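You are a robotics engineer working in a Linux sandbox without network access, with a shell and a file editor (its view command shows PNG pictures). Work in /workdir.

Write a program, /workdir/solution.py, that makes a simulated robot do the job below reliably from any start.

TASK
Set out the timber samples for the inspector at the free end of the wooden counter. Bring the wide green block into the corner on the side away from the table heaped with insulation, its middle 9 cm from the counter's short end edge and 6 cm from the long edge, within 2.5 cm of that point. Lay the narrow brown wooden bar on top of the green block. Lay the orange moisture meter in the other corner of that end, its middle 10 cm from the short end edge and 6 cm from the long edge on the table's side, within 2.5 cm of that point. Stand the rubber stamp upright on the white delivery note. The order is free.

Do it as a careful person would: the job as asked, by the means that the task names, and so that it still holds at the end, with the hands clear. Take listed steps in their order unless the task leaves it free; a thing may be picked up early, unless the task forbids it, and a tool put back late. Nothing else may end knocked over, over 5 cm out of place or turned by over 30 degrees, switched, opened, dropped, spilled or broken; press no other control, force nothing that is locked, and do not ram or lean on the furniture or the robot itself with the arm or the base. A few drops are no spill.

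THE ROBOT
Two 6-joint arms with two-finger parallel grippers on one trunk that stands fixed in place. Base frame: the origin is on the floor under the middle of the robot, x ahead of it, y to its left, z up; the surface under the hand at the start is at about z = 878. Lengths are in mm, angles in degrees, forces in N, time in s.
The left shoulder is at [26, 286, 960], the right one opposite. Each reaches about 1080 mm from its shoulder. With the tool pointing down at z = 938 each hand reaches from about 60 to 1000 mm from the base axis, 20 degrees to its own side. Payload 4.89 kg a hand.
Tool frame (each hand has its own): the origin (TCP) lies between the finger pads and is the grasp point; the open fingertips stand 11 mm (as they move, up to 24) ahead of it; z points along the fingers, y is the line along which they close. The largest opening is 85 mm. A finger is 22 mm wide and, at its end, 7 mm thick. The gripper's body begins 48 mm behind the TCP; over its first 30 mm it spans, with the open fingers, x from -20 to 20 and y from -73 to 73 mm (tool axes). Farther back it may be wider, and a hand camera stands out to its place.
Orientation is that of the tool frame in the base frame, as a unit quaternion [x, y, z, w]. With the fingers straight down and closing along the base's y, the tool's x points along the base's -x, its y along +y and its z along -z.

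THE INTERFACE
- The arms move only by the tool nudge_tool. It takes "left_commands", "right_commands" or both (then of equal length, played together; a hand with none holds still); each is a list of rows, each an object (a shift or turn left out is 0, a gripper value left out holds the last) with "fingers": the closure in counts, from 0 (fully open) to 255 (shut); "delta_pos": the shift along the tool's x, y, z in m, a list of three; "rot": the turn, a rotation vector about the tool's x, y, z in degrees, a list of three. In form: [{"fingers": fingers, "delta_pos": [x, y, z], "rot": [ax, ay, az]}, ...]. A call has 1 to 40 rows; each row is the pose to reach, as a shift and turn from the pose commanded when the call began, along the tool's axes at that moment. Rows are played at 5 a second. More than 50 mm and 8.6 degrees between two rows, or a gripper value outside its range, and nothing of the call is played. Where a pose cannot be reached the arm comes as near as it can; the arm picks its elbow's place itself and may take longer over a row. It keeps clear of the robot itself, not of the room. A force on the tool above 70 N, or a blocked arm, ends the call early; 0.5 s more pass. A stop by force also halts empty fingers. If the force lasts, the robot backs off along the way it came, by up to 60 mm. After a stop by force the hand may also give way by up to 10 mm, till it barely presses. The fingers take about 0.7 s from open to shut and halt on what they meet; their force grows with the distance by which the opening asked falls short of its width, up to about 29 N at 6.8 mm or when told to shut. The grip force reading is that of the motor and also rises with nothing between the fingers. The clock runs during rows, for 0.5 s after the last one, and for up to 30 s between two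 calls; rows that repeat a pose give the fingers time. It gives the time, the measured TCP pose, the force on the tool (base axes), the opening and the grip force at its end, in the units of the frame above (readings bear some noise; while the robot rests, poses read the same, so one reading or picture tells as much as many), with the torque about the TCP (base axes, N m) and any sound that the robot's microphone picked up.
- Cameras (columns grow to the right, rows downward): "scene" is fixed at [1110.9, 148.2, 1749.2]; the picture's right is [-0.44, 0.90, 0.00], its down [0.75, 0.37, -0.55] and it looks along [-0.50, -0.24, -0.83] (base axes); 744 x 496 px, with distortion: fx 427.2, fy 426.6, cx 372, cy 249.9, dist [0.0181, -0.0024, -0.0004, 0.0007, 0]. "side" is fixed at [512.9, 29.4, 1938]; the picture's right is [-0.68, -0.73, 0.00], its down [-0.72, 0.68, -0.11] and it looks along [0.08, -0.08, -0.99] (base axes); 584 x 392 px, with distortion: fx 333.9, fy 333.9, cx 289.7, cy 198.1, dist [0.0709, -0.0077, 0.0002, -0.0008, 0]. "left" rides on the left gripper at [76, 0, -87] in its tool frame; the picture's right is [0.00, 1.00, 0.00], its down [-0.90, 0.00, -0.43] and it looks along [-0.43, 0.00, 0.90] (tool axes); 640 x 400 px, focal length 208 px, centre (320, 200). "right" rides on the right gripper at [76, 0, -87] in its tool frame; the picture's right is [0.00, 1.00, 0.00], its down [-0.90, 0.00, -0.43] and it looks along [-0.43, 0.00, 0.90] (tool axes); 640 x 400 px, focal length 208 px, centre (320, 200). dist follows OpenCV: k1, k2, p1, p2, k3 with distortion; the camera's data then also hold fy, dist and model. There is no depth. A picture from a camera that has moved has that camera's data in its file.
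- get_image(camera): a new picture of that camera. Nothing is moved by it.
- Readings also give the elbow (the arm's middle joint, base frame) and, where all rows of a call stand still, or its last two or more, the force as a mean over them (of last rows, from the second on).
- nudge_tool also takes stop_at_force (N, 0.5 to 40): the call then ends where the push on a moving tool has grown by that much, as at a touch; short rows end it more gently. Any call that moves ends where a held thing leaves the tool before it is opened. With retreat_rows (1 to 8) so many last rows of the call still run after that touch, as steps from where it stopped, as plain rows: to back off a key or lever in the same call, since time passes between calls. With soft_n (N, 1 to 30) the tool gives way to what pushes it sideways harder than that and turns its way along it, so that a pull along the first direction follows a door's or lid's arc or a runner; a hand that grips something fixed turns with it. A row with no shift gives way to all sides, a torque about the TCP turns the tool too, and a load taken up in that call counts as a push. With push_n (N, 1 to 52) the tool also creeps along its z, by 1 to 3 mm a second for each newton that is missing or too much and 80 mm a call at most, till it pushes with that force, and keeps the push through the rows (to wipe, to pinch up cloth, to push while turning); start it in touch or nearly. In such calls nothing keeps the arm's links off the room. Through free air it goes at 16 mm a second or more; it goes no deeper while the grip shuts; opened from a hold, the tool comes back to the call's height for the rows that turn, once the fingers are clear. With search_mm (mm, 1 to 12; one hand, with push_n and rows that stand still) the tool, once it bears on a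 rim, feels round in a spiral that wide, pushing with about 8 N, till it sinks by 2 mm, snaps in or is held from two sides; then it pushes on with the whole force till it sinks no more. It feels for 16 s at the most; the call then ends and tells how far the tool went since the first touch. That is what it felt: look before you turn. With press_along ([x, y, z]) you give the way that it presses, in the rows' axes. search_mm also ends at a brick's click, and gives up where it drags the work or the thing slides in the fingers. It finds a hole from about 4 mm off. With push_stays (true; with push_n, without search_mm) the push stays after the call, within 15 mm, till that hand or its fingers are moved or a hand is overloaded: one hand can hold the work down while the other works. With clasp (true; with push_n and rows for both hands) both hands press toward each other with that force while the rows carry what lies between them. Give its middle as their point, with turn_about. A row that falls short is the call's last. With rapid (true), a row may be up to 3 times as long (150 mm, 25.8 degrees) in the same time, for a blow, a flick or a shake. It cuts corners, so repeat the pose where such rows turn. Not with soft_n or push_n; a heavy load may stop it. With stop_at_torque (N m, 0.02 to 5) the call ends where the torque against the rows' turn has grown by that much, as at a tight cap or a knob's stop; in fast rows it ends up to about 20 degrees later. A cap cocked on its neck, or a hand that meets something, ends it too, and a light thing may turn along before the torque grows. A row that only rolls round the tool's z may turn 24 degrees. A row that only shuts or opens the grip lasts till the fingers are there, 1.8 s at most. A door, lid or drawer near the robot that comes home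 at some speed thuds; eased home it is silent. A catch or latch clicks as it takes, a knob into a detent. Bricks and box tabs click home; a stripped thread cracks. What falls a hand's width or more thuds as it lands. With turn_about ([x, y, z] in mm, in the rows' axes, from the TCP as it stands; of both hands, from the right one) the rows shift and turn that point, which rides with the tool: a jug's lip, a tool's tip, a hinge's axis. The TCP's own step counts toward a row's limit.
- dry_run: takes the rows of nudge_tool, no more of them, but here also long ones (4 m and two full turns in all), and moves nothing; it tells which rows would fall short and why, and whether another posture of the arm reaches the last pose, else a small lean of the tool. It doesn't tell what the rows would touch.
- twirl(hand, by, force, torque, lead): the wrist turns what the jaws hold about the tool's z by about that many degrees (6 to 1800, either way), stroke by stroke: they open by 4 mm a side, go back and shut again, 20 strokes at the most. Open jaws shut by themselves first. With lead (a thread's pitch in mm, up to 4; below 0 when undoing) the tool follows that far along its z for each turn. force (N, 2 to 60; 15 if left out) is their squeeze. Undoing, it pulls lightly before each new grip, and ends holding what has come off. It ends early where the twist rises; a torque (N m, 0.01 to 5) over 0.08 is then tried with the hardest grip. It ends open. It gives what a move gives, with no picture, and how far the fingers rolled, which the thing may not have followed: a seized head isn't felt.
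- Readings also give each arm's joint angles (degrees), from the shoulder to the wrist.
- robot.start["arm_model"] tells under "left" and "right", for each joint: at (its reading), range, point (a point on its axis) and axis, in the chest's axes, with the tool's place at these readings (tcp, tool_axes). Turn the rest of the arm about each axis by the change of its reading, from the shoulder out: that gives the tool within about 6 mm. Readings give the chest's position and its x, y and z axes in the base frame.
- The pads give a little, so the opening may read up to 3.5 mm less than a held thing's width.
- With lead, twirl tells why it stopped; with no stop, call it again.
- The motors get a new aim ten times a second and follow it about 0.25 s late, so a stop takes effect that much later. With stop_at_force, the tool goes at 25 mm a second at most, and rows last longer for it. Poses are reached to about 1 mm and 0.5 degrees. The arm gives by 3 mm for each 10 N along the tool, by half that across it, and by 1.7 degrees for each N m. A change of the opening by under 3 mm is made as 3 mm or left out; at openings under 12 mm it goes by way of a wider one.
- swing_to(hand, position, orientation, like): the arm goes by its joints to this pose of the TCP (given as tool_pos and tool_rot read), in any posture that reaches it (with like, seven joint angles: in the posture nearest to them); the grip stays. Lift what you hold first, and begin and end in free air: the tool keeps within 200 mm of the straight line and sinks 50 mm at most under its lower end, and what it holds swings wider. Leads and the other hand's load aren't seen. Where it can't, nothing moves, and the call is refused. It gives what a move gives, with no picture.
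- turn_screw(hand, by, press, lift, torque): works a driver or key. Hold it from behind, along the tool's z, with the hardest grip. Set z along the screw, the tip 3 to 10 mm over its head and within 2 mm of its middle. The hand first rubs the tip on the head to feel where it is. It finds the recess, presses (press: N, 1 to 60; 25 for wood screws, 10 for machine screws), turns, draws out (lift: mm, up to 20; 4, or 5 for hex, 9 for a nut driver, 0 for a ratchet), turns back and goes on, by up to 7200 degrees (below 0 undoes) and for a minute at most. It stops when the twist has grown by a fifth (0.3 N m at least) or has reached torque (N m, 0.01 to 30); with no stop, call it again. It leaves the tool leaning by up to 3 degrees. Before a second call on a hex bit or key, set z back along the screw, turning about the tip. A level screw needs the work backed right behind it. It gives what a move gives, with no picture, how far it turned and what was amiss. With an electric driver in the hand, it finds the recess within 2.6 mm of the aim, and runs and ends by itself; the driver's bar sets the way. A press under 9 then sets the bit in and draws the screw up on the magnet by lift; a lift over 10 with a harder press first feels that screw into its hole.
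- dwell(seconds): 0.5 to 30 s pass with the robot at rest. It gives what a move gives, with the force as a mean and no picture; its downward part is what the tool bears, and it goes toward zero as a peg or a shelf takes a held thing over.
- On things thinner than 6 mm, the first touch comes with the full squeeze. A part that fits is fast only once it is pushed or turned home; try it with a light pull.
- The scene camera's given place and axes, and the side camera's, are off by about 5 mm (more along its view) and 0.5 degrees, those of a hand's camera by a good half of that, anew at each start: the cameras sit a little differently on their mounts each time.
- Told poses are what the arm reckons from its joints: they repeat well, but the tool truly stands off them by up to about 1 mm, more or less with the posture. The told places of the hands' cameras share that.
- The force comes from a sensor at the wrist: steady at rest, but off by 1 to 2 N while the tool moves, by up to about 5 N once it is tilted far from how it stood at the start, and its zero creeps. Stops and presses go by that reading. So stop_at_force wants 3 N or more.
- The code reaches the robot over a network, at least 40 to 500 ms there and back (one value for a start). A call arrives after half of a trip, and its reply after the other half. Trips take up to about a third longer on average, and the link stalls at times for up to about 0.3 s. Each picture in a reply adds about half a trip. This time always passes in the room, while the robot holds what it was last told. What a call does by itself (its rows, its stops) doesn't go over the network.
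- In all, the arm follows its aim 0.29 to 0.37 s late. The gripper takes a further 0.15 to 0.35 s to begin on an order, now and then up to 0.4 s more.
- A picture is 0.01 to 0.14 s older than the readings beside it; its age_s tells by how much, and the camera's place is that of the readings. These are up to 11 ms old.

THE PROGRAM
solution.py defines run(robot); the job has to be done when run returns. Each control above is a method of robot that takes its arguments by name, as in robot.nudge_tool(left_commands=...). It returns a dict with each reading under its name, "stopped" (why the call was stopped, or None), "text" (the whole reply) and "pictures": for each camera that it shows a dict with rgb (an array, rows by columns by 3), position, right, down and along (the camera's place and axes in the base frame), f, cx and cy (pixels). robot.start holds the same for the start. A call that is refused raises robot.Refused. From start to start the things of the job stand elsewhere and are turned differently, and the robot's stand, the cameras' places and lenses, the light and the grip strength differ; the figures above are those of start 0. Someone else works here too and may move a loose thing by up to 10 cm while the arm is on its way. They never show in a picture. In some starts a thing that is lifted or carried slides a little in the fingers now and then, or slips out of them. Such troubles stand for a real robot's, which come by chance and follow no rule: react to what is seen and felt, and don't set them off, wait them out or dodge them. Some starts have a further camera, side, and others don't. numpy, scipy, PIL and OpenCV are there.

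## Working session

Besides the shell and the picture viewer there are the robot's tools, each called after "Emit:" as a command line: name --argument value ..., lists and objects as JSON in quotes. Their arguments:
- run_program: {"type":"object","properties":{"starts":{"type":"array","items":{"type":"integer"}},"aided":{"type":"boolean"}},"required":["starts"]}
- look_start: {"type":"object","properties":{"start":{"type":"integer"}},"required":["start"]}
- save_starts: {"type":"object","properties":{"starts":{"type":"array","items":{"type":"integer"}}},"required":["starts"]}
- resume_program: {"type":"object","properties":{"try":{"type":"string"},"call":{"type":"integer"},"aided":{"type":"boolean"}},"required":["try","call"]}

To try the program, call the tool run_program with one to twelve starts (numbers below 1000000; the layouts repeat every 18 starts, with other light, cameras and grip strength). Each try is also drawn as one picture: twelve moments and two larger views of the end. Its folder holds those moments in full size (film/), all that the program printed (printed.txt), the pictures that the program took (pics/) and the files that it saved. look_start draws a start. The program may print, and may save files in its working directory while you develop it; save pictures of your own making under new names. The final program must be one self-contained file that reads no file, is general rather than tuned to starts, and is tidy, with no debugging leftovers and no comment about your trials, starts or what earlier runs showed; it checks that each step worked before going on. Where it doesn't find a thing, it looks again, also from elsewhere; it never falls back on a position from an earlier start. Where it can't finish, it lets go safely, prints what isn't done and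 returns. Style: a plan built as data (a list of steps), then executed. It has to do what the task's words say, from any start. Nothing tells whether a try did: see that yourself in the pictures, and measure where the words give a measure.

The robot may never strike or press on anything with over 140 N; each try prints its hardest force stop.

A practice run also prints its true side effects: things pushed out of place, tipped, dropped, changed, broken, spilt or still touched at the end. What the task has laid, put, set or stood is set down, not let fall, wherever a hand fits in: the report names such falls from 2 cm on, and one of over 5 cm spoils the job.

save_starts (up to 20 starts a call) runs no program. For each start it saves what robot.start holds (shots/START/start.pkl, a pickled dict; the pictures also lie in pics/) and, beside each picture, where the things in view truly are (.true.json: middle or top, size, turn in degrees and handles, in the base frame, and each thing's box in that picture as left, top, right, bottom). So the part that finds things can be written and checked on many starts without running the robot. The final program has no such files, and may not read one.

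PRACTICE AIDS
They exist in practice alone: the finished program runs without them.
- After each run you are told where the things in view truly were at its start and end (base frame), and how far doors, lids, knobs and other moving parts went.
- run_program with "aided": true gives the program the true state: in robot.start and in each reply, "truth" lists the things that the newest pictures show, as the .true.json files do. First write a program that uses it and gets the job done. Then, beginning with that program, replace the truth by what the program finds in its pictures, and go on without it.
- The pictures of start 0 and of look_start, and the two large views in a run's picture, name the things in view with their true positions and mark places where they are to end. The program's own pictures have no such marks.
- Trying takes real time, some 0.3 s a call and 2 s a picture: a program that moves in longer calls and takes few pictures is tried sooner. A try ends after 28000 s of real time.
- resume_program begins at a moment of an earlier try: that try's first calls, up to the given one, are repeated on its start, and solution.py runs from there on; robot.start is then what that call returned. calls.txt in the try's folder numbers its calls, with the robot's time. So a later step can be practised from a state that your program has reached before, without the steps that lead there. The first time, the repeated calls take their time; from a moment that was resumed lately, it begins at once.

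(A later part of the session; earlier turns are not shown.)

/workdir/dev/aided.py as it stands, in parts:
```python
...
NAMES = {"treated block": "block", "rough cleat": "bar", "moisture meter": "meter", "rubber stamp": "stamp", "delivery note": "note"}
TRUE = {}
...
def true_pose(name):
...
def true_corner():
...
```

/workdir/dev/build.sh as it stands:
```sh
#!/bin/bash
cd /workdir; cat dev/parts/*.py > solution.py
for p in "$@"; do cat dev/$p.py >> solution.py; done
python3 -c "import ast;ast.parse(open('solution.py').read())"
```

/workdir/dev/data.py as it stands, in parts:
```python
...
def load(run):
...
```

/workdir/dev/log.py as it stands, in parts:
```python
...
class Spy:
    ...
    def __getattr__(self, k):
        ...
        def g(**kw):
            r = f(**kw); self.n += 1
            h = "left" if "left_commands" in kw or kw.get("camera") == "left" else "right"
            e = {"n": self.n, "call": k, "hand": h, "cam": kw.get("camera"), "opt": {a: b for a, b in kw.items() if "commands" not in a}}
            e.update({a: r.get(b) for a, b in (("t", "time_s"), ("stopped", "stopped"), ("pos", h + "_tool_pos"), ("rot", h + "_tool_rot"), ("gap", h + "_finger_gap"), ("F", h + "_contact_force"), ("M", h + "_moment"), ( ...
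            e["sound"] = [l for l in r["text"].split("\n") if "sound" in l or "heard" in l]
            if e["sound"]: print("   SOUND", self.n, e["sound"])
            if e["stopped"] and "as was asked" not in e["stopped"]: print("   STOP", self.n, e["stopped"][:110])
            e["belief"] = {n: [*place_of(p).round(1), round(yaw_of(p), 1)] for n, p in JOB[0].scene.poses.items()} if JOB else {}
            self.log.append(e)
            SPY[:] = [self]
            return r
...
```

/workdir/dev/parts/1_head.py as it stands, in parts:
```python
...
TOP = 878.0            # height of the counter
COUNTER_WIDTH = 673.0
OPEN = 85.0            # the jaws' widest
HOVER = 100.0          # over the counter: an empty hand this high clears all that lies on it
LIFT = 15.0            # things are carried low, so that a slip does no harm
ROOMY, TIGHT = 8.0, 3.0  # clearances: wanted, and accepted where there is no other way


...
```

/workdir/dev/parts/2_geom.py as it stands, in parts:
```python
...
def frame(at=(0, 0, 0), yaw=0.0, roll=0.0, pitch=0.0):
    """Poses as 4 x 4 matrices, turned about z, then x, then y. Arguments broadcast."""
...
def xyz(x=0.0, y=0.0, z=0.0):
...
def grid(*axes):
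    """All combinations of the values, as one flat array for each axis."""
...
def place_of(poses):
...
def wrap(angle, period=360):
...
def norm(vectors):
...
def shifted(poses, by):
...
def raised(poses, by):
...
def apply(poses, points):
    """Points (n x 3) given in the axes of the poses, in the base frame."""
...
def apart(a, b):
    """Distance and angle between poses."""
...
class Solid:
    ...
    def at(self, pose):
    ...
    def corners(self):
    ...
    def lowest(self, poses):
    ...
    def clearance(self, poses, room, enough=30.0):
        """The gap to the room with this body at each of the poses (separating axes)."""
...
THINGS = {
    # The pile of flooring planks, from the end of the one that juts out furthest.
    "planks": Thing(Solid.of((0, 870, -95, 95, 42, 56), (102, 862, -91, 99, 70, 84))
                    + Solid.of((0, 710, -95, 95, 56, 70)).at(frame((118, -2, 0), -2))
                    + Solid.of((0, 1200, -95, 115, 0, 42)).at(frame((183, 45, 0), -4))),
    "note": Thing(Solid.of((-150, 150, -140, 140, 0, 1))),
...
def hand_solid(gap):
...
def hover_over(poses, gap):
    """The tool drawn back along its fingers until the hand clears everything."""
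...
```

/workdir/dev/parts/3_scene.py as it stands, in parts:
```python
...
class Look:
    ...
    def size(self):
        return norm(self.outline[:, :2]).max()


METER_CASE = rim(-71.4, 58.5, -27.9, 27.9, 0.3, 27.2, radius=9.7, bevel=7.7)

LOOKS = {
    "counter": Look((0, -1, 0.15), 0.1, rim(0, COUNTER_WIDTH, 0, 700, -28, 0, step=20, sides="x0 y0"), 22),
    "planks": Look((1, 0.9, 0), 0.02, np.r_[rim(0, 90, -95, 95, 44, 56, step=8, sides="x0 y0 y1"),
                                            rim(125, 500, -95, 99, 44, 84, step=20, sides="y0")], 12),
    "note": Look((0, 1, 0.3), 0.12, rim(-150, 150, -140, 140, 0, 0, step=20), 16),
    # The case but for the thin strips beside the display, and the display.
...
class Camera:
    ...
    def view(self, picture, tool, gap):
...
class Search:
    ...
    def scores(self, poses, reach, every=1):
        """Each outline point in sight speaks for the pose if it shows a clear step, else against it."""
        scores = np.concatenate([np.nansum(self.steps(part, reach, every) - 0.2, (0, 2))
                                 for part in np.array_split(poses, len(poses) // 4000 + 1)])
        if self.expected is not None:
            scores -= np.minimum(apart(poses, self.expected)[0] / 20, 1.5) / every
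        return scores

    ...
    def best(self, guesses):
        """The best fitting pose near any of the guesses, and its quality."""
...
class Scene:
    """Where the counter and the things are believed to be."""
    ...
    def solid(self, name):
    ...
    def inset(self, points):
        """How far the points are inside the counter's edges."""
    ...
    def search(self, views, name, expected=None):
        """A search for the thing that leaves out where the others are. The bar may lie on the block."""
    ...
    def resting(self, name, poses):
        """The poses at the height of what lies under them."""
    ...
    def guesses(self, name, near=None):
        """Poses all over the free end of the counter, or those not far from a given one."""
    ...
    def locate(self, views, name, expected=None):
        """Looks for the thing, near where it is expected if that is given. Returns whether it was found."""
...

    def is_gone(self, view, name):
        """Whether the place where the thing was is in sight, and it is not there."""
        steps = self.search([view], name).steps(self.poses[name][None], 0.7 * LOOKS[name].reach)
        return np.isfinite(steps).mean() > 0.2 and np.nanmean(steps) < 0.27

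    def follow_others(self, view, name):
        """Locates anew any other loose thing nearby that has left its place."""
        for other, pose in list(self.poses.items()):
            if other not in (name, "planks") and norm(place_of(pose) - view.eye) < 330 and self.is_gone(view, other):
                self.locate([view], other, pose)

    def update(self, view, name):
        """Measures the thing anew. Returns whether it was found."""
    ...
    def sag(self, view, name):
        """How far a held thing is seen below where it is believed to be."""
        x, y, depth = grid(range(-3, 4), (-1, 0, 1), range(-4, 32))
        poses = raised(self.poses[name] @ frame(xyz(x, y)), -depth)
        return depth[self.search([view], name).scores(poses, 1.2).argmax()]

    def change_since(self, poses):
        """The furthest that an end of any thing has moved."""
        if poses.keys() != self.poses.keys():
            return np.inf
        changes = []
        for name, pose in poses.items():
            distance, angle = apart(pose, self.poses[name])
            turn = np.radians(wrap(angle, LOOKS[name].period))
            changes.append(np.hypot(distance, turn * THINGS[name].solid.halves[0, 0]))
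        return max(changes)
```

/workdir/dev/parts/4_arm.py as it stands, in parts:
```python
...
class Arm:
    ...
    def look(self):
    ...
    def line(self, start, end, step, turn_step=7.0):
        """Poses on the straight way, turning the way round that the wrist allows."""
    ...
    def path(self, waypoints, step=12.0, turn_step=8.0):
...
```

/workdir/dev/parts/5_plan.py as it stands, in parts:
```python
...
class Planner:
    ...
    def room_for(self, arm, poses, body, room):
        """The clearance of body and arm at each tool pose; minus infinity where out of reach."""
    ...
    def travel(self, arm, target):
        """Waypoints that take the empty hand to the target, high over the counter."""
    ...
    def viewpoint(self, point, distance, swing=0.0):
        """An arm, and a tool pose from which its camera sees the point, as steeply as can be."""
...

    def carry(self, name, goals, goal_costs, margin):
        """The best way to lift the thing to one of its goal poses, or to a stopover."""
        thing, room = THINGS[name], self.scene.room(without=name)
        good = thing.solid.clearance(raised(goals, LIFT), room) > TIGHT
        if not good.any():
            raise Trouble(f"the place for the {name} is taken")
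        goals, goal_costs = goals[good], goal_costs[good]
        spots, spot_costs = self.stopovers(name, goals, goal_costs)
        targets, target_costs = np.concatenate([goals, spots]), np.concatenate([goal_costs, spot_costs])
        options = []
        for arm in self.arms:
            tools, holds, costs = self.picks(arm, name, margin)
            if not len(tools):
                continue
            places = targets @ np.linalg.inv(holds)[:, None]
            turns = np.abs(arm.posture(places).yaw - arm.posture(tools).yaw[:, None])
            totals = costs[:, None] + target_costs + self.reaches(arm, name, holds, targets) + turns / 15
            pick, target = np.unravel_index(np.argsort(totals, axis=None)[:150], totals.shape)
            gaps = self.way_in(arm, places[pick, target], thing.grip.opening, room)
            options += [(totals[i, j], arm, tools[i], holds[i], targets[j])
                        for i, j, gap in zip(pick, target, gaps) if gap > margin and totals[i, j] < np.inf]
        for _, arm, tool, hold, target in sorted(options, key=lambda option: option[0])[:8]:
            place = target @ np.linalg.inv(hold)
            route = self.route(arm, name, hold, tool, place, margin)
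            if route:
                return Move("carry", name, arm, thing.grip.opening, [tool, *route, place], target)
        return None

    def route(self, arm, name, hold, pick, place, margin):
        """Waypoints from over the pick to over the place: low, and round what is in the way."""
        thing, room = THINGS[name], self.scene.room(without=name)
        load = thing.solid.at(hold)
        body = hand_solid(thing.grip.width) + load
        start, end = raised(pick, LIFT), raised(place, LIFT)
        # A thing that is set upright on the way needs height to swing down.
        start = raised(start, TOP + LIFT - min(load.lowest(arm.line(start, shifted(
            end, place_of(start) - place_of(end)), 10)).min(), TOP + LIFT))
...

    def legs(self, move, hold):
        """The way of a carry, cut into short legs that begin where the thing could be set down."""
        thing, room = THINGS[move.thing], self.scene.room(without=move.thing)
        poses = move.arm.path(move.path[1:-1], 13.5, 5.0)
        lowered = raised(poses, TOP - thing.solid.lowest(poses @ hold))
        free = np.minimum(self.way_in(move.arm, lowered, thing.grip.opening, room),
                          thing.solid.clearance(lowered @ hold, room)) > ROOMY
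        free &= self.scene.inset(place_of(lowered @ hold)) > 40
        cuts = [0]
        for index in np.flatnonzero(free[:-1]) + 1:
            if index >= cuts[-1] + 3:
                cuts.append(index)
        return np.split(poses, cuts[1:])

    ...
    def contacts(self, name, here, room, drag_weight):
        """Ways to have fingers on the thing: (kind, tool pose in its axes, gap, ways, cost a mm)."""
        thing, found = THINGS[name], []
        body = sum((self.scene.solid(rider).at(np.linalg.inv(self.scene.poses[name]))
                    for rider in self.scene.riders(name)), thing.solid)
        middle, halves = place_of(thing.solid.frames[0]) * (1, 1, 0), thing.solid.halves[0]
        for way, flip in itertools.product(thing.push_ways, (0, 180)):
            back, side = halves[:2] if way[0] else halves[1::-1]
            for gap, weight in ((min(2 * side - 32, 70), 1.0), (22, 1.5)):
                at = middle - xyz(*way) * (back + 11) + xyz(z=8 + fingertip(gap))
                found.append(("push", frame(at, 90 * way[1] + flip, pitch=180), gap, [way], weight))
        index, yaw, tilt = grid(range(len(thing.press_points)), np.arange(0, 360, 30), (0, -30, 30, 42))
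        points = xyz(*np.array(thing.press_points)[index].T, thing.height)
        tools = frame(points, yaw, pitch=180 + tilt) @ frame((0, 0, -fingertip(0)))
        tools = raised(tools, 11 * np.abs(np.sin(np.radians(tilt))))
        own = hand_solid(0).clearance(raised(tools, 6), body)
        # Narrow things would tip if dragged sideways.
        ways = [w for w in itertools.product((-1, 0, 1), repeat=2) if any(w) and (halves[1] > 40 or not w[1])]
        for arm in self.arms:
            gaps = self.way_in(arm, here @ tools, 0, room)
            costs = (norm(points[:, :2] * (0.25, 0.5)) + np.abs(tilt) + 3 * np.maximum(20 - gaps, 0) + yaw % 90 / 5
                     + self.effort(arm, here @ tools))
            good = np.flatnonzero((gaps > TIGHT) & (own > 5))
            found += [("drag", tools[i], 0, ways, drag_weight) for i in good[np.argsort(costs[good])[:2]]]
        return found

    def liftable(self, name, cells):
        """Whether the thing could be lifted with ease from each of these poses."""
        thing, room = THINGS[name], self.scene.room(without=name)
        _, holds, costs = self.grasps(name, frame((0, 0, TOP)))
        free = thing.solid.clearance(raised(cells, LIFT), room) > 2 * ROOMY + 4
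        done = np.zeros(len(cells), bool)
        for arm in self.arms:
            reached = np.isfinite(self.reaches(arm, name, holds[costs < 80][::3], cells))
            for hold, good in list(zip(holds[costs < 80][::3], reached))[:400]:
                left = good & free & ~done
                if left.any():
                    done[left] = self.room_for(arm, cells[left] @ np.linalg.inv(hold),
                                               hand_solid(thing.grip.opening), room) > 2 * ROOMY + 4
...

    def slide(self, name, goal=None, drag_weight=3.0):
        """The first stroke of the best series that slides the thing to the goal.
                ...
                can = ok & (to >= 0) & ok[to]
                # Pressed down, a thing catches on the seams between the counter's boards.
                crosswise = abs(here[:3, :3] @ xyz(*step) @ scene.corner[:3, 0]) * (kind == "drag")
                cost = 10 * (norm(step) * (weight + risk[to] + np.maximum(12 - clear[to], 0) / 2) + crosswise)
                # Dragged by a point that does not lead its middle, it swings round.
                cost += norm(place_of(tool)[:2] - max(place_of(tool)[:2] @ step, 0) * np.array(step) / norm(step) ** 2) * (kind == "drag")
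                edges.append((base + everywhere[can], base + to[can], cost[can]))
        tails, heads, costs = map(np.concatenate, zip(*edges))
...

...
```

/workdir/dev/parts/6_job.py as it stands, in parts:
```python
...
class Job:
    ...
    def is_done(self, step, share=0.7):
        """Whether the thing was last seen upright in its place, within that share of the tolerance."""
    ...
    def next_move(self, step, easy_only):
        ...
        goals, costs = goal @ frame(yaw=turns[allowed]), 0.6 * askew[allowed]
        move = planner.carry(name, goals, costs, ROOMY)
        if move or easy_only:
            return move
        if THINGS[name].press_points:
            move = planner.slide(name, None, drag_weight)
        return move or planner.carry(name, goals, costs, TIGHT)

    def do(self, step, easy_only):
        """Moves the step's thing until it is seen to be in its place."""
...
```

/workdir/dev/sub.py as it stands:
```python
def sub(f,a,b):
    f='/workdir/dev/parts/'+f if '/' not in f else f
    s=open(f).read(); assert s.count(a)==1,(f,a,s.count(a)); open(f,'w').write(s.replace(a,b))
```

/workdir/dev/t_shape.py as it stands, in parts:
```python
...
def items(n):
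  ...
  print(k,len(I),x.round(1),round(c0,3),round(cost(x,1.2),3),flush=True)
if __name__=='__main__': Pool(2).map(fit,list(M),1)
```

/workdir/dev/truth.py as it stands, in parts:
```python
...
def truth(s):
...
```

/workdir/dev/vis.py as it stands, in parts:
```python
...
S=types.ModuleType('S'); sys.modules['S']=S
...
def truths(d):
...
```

View /workdir/dev/m1.png

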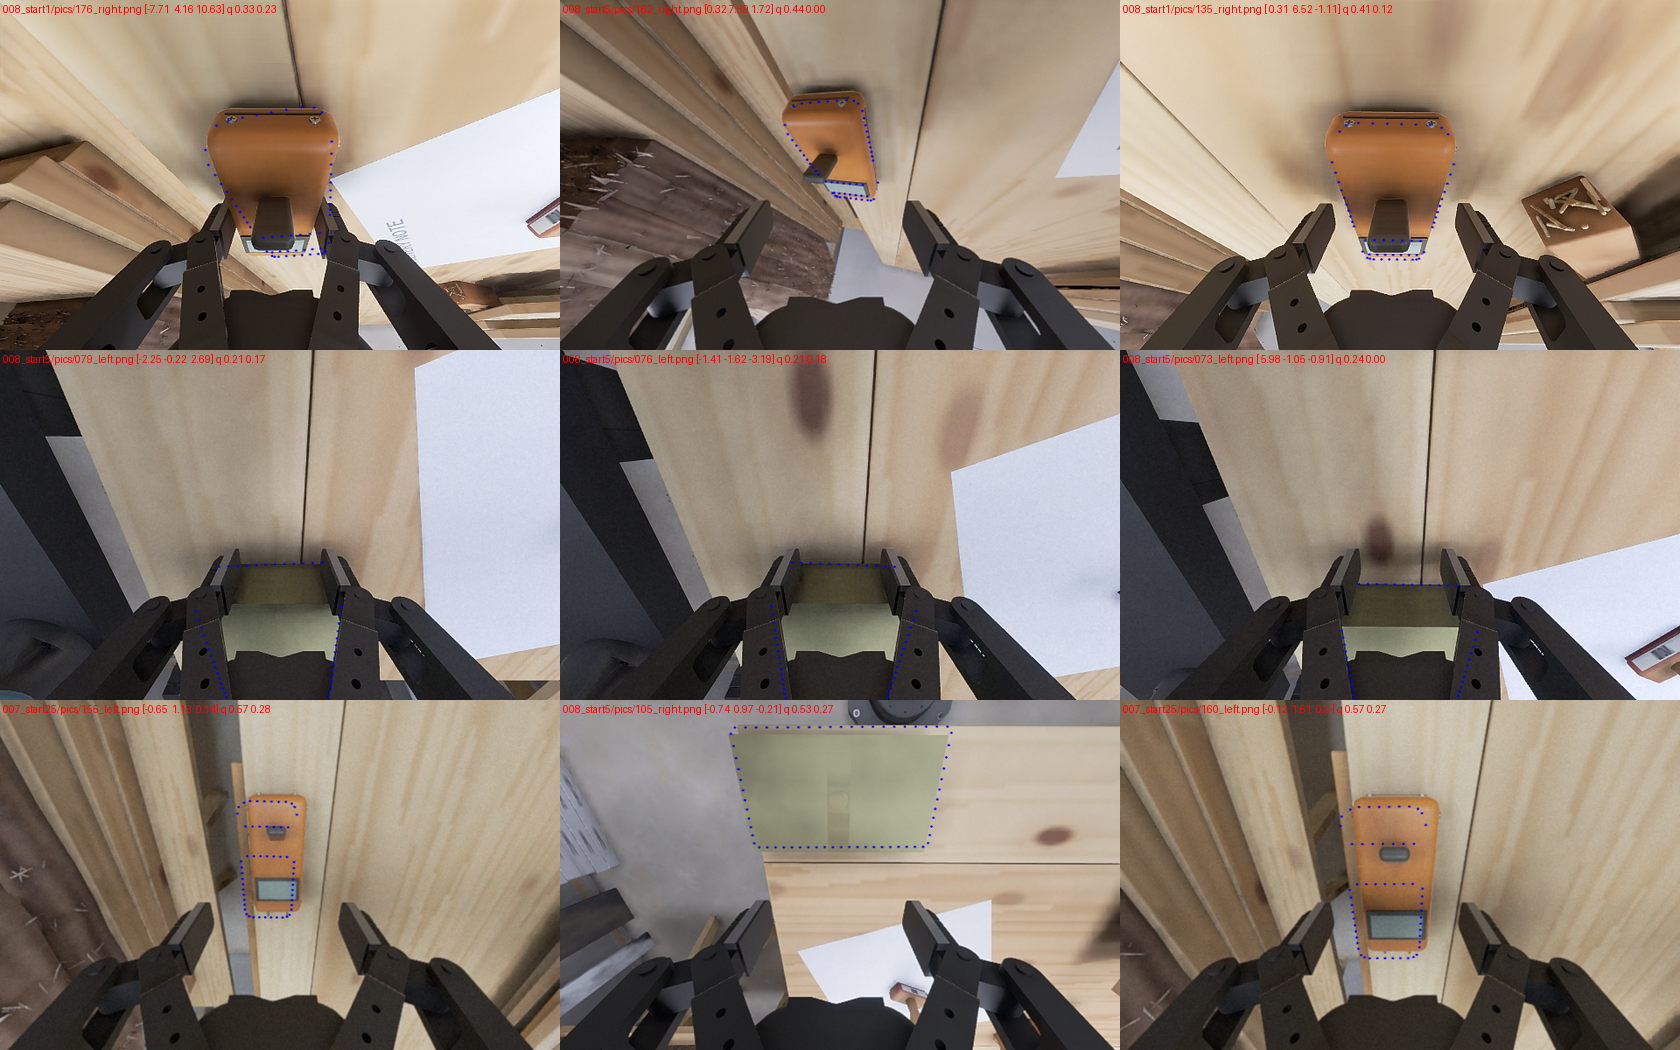

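```bash
cd /workdir && cat > /tmp/e.py <<'E'
from sub import sub
sub('3_scene.py','''        return norm(self.outline[:, :2]).max()
''','''        return norm(self.outline[:, :2]).max()

    def change(self, old, new):
        """How far the thing's ends have moved between these poses."""
        distance, angle = apart(old, new)
        return np.hypot(distance, np.radians(wrap(angle, self.period)) * min(self.size, 100))
''')
sub('3_scene.py','''            scores -= np.minimum(apart(poses, self.expected)[0] / 20, 1.5) / every''','''            scores -= np.minimum(self.look.change(self.expected, poses) / SLOPE, CAP) / every''')
sub('3_scene.py','''        changes = []
        for name, pose in poses.items():
            distance, angle = apart(pose, self.poses[name])
            turn = np.radians(wrap(angle, LOOKS[name].period))
            changes.append(np.hypot(distance, turn * THINGS[name].solid.halves[0, 0]))
        return max(changes)''','''        return max(LOOKS[name].change(pose, self.poses[name]) for name, pose in poses.items())''')
E
dev/py /tmp/e.py
cat > dev/t_prior.py <<'E'
from vis import *
import pickle
from multiprocessing import Pool
V=[(20,1.5),(10,2.5),(6,3),(4,4)]
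def one(run):
  out=[]; rng=np.random.default_rng(0)
  for d in load(run):
    if d['hand']['pos'][2]>1010 or not d['entry'].get('fits'): continue
    t=truths(d); n=d['entry']['fits'][-1][0]
    if n not in('stamp','bar','meter','block') or not any(S.NAMES.get(k)==n for k in d['now']): continue
    if n=='block' and rng.random()<.5: continue
    v=view(d); sc=S.Scene(); sc.corner=t['counter']; sc.poses={k:t[k] for k in S.THINGS}
    a=rng.uniform(0,6.28); u=S.xyz(np.cos(a),np.sin(a)); r=[]
    exs=[sc.resting(n,t[n]@S.frame(u*k)) for k in (rng.uniform(0,4),rng.uniform(14,25),rng.uniform(40,100))]
    if abs(exs[0][2,3]-t[n][2,3])>3: continue
    for S.SLOPE,S.CAP in V:
      for ex in exs:
        p,q=sc.search([v],n,ex).best(sc.guesses(n,ex)); r.append((S.LOOKS[n].change(p,t[n]),q,S.LOOKS[n].change(p,ex)))
    out.append((n,d['file'],np.array(r).reshape(len(V),3,3)))
  return out
if __name__=='__main__':
  R=sum(Pool(2).map(one,sorted(sum((glob.glob(a) for a in sys.argv[1:]),[]))),[]); pickle.dump(R,open('/tmp/prior.pkl','wb'))
  for n in('stamp','bar','meter','block'):
    r=np.array([a[2] for a in R if a[0]==n]); print(n,len(r))
    for i,v in enumerate(V):
      print('  ',v,*[f"| err {np.percentile(r[:,i,k,0],[50,95,100]).round(1)} wrong {((r[:,i,k,0]>9)&(r[:,i,k,1]>.29)).sum()} weak {(r[:,i,k,1]<=.29).sum()}" for k in range(3)])
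E
time dev/py dev/t_prior.py 'runs/008_*'
```

```text
stamp 42
   (20, 1.5) | err [1.  2.1 4.2] wrong 0 weak 0 | err [1.  2.  4.7] wrong 0 weak 0 | err [1.  2.  4.8] wrong 0 weak 0
   (10, 2.5) | err [1.  2.1 3.8] wrong 0 weak 0 | err [1.  2.5 4.8] wrong 0 weak 0 | err [1.  2.  4.8] wrong 0 weak 0
   (6, 3) | err [1.  2.  3.6] wrong 0 weak 0 | err [1.  2.  4.8] wrong 0 weak 0 | err [1.  2.  4.8] wrong 0 weak 0
   (4, 4) | err [0.9 2.  3.3] wrong 0 weak 0 | err [1.  2.  4.8] wrong 0 weak 0 | err [1.  2.  4.8] wrong 0 weak 0
bar 84
   (20, 1.5) | err [  1.    2.8 114.3] wrong 0 weak 3 | err [  1.1   3.1 114.3] wrong 0 weak 3 | err [ 1.1  2.9 62.7] wrong 0 weak 3
   (10, 2.5) | err [ 1.   2.6 12.7] wrong 0 weak 3 | err [  1.1   3.  114.3] wrong 0 weak 3 | err [ 1.1  2.9 62.7] wrong 0 weak 3
   (6, 3) | err [ 1.  2. 50.] wrong 0 weak 3 | err [  1.1   3.  114.3] wrong 0 weak 3 | err [  1.1   2.9 114.3] wrong 0 weak 3
   (4, 4) | err [ 0.9  2.4 50. ] wrong 0 weak 3 | err [  1.1   3.1 114.3] wrong 0 weak 3 | err [  1.1   2.9 114.3] wrong 0 weak 3
meter 118
   (20, 1.5) | err [  1.3   5.4 219. ] wrong 2 weak 1 | err [  1.3   5.4 219. ] wrong 3 weak 1 | err [  1.3  13.  222.4] wrong 6 weak 0
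   (10, 2.5) | err [ 1.2  5.  13.1] wrong 1 weak 1 | err [  1.3   6.6 219. ] wrong 3 weak 1 | err [  1.3  13.  222.4] wrong 6 weak 0
   (6, 3) | err [ 1.2  5.  11.7] wrong 1 weak 2 | err [  1.4   7.2 222.4] wrong 5 weak 1 | err [  1.3  13.  222.4] wrong 6 weak 0
   (4, 4) | err [1.2 4.2 7.5] wrong 0 weak 3 | err [  1.4  40.7 222.4] wrong 7 weak 1 | err [  1.3  13.  222.4] wrong 6 weak 0
block 101
   (20, 1.5) | err [1.1 2.5 4.6] wrong 0 weak 3 | err [ 1.2  3.4 15.9] wrong 0 weak 3 | err [  1.2   3.8 141.2] wrong 0 weak 4
   (10, 2.5) | err [1.1 2.4 6.1] wrong 0 weak 3 | err [1.1 2.9 8.8] wrong 0 weak 4 | err [  1.2   3.8 141.2] wrong 0 weak 4
   (6, 3) | err [1.  2.1 2.6] wrong 0 weak 3 | err [ 1.2  3.8 20.7] wrong 0 weak 4 | err [  1.2   3.8 141.2] wrong 0 weak 4
   (4, 4) | err [1.  1.9 2.7] wrong 0 weak 3 | err [ 1.2  3.9 17.5] wrong 0 weak 4 | err [  1.2   3.8 141.2] wrong 0 weak 4
real	9m24.050s
user	15m46.096s
sys	0m9.042s
```

```bash
cd /workdir && cat > /tmp/e.py <<'E'
from sub import sub
sub('3_scene.py','/ SLOPE, CAP)','/ 6, 3)')
sub('3_scene.py','''    def is_gone(self, view, name):
        """Whether the place where the thing was is in sight, and it is not there."""
        steps = self.search([view], name).steps(self.poses[name][None], 0.7 * LOOKS[name].reach)
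        return np.isfinite(steps).mean() > 0.2 and np.nanmean(steps) < 0.27

    def follow_others(self, view, name):
        """Locates anew any other loose thing nearby that has left its place."""
        for other, pose in list(self.poses.items()):
            if other not in (name, "planks") and norm(place_of(pose) - view.eye) < 330 and self.is_gone(view, other):
                self.locate([view], other, pose)
''','''    def is_gone(self, view, name, in_sight=0.2):
        """Whether that share of the place where the thing was is in sight, and it is not there."""
        steps = self.search([view], name).steps(self.poses[name][None], 0.7 * LOOKS[name].reach)
        return np.isfinite(steps).mean() > in_sight and np.nanmean(steps) < 0.27

    def follow_others(self, view, name):
        """Locates anew any other loose thing nearby that has clearly left its place."""
        for other, pose in list(self.poses.items()):
            near = other not in (name, "planks") and norm(place_of(pose) - view.eye) < 330
            if near and self.is_gone(view, other, in_sight=0.45) and self.locate([view], other, pose):
                if apart(pose, self.poses[other])[0] < 22:
                    self.poses[other] = pose
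''')
sub('3_scene.py','scores(poses, 1.2).argmax()]','scores(poses, 0.8).argmax()]')

sub('5_plan.py','''    def carry(self, name, goals, goal_costs, margin):''','''    def carry(self, name, goals, goal_costs, margin, heights):''')
sub('5_plan.py','''        for _, arm, tool, hold, target in sorted(options, key=lambda option: option[0])[:8]:
            place = target @ np.linalg.inv(hold)
            route = self.route(arm, name, hold, tool, place, margin)
''','''        options = sorted(options, key=lambda option: option[0])[:8]
        for height, (_, arm, tool, hold, target) in itertools.product(heights, options):
            place = target @ np.linalg.inv(hold)
            route = self.route(arm, name, hold, tool, place, margin, height)
''')
a=open('/workdir/dev/parts/5_plan.py').read()
old=a[a.index('    def route(self'):a.index('    def legs(self')]
new='''    def route(self, arm, name, hold, pick, place, margin, height):
        """Waypoints from over the pick to over the place: at that height, and round what is in the way."""
        thing, room = THINGS[name], self.scene.room(without=name)
        load = thing.solid.at(hold)
        body = hand_solid(thing.grip.width) + load
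        start, end = (raised(pose, max(LIFT, TOP + height - load.lowest(pose))) for pose in (pick, place))
        x, y = grid(np.arange(70, COUNTER_WIDTH - 60, 40), np.arange(70, 800, 40))
        spots = apply(self.scene.corner, xyz(x, y)) * (1, 1, 0) + xyz(z=max(start[2, 3], end[2, 3]))
        to_start, to_end = (norm((spots - place_of(pose))[:, :2]) for pose in (start, end))
        # The thing stays as low as it starts up to the point on the way, and rises there: best late.
        detours = to_start + to_end * (1.25 if end[2, 3] > start[2, 3] + 10 else 1)
        turning = arm.line(start, end, 10)
        vias = np.concatenate([shifted(pose, spots - place_of(pose))
                               for pose in (turning[len(turning) // 2], end, start)])
        vias = vias[np.argsort(np.concatenate([detours, detours + 20, detours + 20]))[:360]]
        vias = vias[self.room_for(arm, vias, body, room) > 25]
        for via in [[]] + [[raised(pose, start[2, 3] - pose[2, 3]), pose] for pose in vias[:90]]:
            poses = arm.path([start, *via, end])
            # Near its ends the way need be no clearer than the ends are, and underneath less will do.
            from_ends = np.minimum(apart(poses, start)[0], apart(poses, end)[0])
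            wanted = np.minimum(margin + from_ends / 5, 22)
            gaps = self.room_for(arm, poses, body, room)
            if (gaps > TIGHT).all() and (
                    np.maximum(gaps, self.room_for(arm, raised(poses, 10), body, room)) > wanted).all():
                return [start, *via, end, raised(place, LIFT)]
        return None

'''
sub('5_plan.py',old,new)
sub('6_job.py','''        move = planner.carry(name, goals, costs, ROOMY)
        if move or easy_only:
            return move
        if THINGS[name].press_points:
            move = planner.slide(name, None, drag_weight)
        return move or planner.carry(name, goals, costs, TIGHT)''','''        if easy_only:
            return planner.carry(name, goals, costs, ROOMY, LIFTS[:1])
        return (planner.carry(name, goals, costs, ROOMY, LIFTS[:2])
                or THINGS[name].press_points and planner.slide(name, None, drag_weight)
                or planner.carry(name, goals, costs, TIGHT, LIFTS))''')
sub('1_head.py','''LIFT = 15.0            # things are carried low, so that a slip does no harm
''','''LIFT = 15.0            # things are carried low, so that a slip does no harm
LIFTS = (LIFT, 50.0, 70.0, 95.0)   # higher only where there is no way round
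''')
sub('1_head.py','''COUNTER_WIDTH = 673.0
''','''COUNTER_WIDTH = 673.0
SEAMS = (130.0, 568.0)  # between the boards of its top, from its open side
''')
sub('5_plan.py','''                found.append(("push", frame(at, 90 * way[1] + flip, pitch=180), gap, [way], weight))
''','''                tool = frame(at, 90 * way[1] + flip, pitch=180)
                # Best with the camera over the thing.
                found.append(("push", tool, gap, [way], weight + 0.3 * (tool[:2, 0] @ way < 0)))
''')
sub('5_plan.py','''                # Pressed down, a thing catches on the seams between the counter's boards.
                crosswise = abs(here[:3, :3] @ xyz(*step) @ scene.corner[:3, 0]) * (kind == "drag")
                cost = 10 * (norm(step) * (weight + risk[to] + np.maximum(12 - clear[to], 0) / 2) + crosswise)
                # Dragged by a point that does not lead its middle, it swings round.
                cost += norm(place_of(tool)[:2] - max(place_of(tool)[:2] @ step, 0) * np.array(step) / norm(step) ** 2) * (kind == "drag")
''','''                cost = 10 * norm(step) * (weight + risk[to] + np.maximum(12 - clear[to], 0) / 2)
                if kind == "drag":
                    cost += self.drag_risk(name, cells, tool, xyz(*step))
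''')
sub('5_plan.py','''    def liftable(self''','''    def drag_risk(self, name, cells, tool, step):
        """The cost, at each of the thing's poses, of what may go wrong in dragging it one step."""
        # Dragged by a point that does not lead its middle, it swings round.
        point, way = place_of(tool) * (1, 1, 0), step / norm(step)
        swing = norm(point - max(point @ way, 0) * way)
        # Pressed down, it catches where its front meets a seam.
        on_counter = np.linalg.inv(self.scene.corner) @ cells
        crosswise = on_counter[0, 0, :3] @ step
        sign = np.sign(crosswise)
        front = (sign * apply(on_counter, THINGS[name].solid.corners()[0])[..., 0]).max(-1)
        ahead = sign * np.array(SEAMS) - front[:, None]
        catches = ((ahead > -4) & (ahead < 10 * abs(crosswise) + 2)).any(-1)
        return swing + abs(crosswise) * (10 + 500 * catches)

    def liftable(self''')
E
dev/py /tmp/e.py; sed -n 1,60p dev/aided.py; sed -n 1,40p dev/truth.py
```

```text
# ======== dev: truth, for comparison only
import json, time
NAMES = {"treated block": "block", "rough cleat": "bar", "moisture meter": "meter", "rubber stamp": "stamp", "delivery note": "note"}
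TRUE = {}
def absorb(reply):
    t = reply.get("truth") or []
    t = t["things"] if isinstance(t, dict) else t
    for o in t: TRUE[o["name"]] = o
def true_pose(name):
    if name == "planks":
        return true_corner() @ frame((149.5, 885.5, 0), 97) @ frame((-435, 0, 0))
    o = [v for k, v in TRUE.items() if NAMES.get(k) == name][0]
    c = o["centre"]
    if name == "note":
        q = np.array(o["own_corners"]); d = q[2] - q[1]
        return frame((c[0], c[1], TOP), np.degrees(np.arctan2(d[1], d[0])))
    z = o["foot_top_z"][0]
    return frame((c[0], c[1], z), o["yaw"] + 90 * (name == "meter"))
def true_corner():
    c = TRUE["counter frame"]["centre"]
    return frame((c[0] - 336.5, c[1] - 953.5, TOP))
import json,glob,pickle,numpy as np
def truth(s):
    seen={}
    for f in glob.glob(f'/workdir/shots/{s}/pics/*.true.json'):
        for o in json.load(open(f))['things']: seen[o['name']]=o
    return seen
def start(s): return pickle.load(open(f'/workdir/shots/{s}/start.pkl','rb'))
def rect(c,size,yaw):
    a=np.radians(yaw);u=np.array([np.cos(a),np.sin(a)]);v=np.array([-u[1],u[0]])
    return np.array([np.array(c[:2])+i*u*size[0]/2+j*v*size[1]/2 for i,j in((1,1),(1,-1),(-1,-1),(-1,1))])
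```

```bash
cd /workdir && cat > dev/fake.py <<'E'
"""Kinematic stand-in for the robot: checks planning offline. fake.py [-d SEED] starts"""
from vis import *
import truth as T
from multiprocessing import Pool
def setup(s):
    st=T.start(s)
    class R: start=st
    job=S.Job(R); S.TRUE.clear(); S.TRUE.update(T.truth(s))
    job.scene.corner=S.true_corner(); job.scene.poses={n:S.true_pose(n) for n in S.THINGS}
    return job
def put(arm,p,gap=85):
    arm.reading=dict(arm.reading); arm.reading[arm.name+'_tool_pos']=S.place_of(p); arm.reading[arm.name+'_tool_rot']=S.Rotation.from_matrix(p[:3,:3]).as_quat(); arm.reading[arm.name+'_finger_gap']=gap
def go(job,arm,p):
    for o in job.arms:
        if o is not arm: job.planner.travel(o,o.rest); put(o,o.rest)
    job.planner.travel(arm,p); put(arm,p)
def disturb(job,name,rng):
    sc=job.scene
    for _ in range(200):
        a=rng.uniform(0,6.28); p=S.shifted(sc.poses[name],rng.uniform(50,100)*S.xyz(np.cos(a),np.sin(a)))
        if S.THINGS[name].solid.clearance(p[None],sc.room(without=name))[0]>5 and sc.inset(S.THINGS[name].solid.at(p).corners()).min()>0:
            sc.poses[name]=p; return True
def sim(job,rng=None):
    out=[]; victim=rng.choice(['stamp','block','bar','meter']) if rng else None
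    for rnd in range(4):
      for step in S.PLAN:
        if job.is_done(step) or rnd<2 and any(s.thing==step.on and not job.is_done(s) for s in S.PLAN): continue
        for k in range(10):
            if job.is_done(step,.4): break
            t=time.process_time()
            try:
              m=job.next_move(step,rnd==0)
              if not m: out.append(f'({step.thing}?{time.process_time()-t:.0f}s)'); break
              go(job,m.arm,m.hover)
            except S.Trouble as e: out.append(f'[{e}]'); break
            if victim==step.thing:
                victim=None; disturb(job,step.thing,rng); out.append('JUMP'); continue
            h=max((S.THINGS[m.thing].solid.lowest(p@np.linalg.inv(m.path[-1])@m.result) for p in m.path))-S.TOP
            out.append(f"{m.kind[0]}:{m.thing}:{m.arm.name[0]}"+(f'^{h:.0f}' if h>(55 if m.thing=='bar' else 20) else '')+(f'({time.process_time()-t:.0f}s)' if time.process_time()-t>5 else ''))
            put(m.arm,S.hover_over(m.path[-1],m.gap)); job.scene.poses[step.thing]=m.result
        else: out.append('LOOP')
    return ('OK  ' if all(map(job.is_done,S.PLAN)) else 'FAIL'),' '.join(out)
def one(a):
    s,seed=a; job=setup(s)
    for p in S.apply(job.scene.corner,S.xyz((540,130,130,540),(130,130,500,560))): go(job,*job.planner.viewpoint(p,420))
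    print(s,seed,*sim(job,np.random.default_rng([s,seed]) if seed else None),flush=True)
if __name__=='__main__':
    Pool(2).map(one,[(s,int(k)) for k in sys.argv[1:] for s in range(18)],1)
E
time dev/py dev/fake.py 0
```

```text
0 0 OK   c:stamp:l p:block:r c:bar:l c:meter:l c:meter:r
2 0 OK   c:stamp:r d:block:l p:block:r c:bar:l c:meter:l
1 0 OK   c:stamp:r d:block:r p:block:r p:block:r (bar?0s) c:meter:r d:bar:r c:bar:l
4 0 OK   c:stamp:r p:block:r p:block:r c:bar:l c:meter:r
5 0 OK   c:stamp:r p:block:r p:block:r c:bar:l c:meter:r
6 0 OK   c:stamp:r d:block:l p:block:r c:bar:l c:meter:l c:meter:r
3 0 OK   c:stamp:l d:block:l p:block:l d:block:l p:block:r c:bar:l c:meter:l
7 0 OK   c:stamp:r d:block:l p:block:r c:bar:l c:meter:l c:meter:r
9 0 OK   c:stamp:r p:block:l p:block:r c:bar:l c:meter:l
8 0 OK   c:stamp:l d:block:l p:block:r p:block:r (bar?2s) c:meter:r c:bar:l
11 0 OK   c:stamp:r d:block:l p:block:r c:bar:l c:meter:l
10 0 OK   c:stamp:l d:block:l p:block:r (bar?0s) c:meter:r d:bar:l p:bar:l c:bar:l
13 0 OK   c:stamp:r d:block:l p:block:r c:bar:l c:meter:l c:meter:r
12 0 OK   c:stamp:l d:block:r (bar?0s) c:meter:l c:meter:r d:bar:l c:bar:l
14 0 OK   c:stamp:l d:block:l p:block:r c:bar:l c:meter:l c:meter:r
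16 0 OK   c:stamp:r d:block:l p:block:r c:bar:l c:meter:r
15 0 OK   c:stamp:l d:block:l p:block:r c:bar:l c:meter:r
17 0 OK   c:stamp:r d:block:l p:block:r (bar?0s) c:meter:l d:bar:l c:bar:r
real	0m32.832s
user	1m0.836s
sys	0m0.752s
```

```bash
cd /workdir && time dev/py dev/fake.py 1 2 3 4 5 6 7 8 > /tmp/fake.txt; grep -c OK /tmp/fake.txt; grep -E "FAIL|LOOP|\^|\[" /tmp/fake.txt; dev/build.sh log
```

```text
144
4 3 OK   JUMP (stamp?2s) (block?1s) c:meter:r c:stamp:r^50 p:block:r p:block:r c:bar:l
real	4m57.895s
user	9m44.730s
sys	0m3.538s
```

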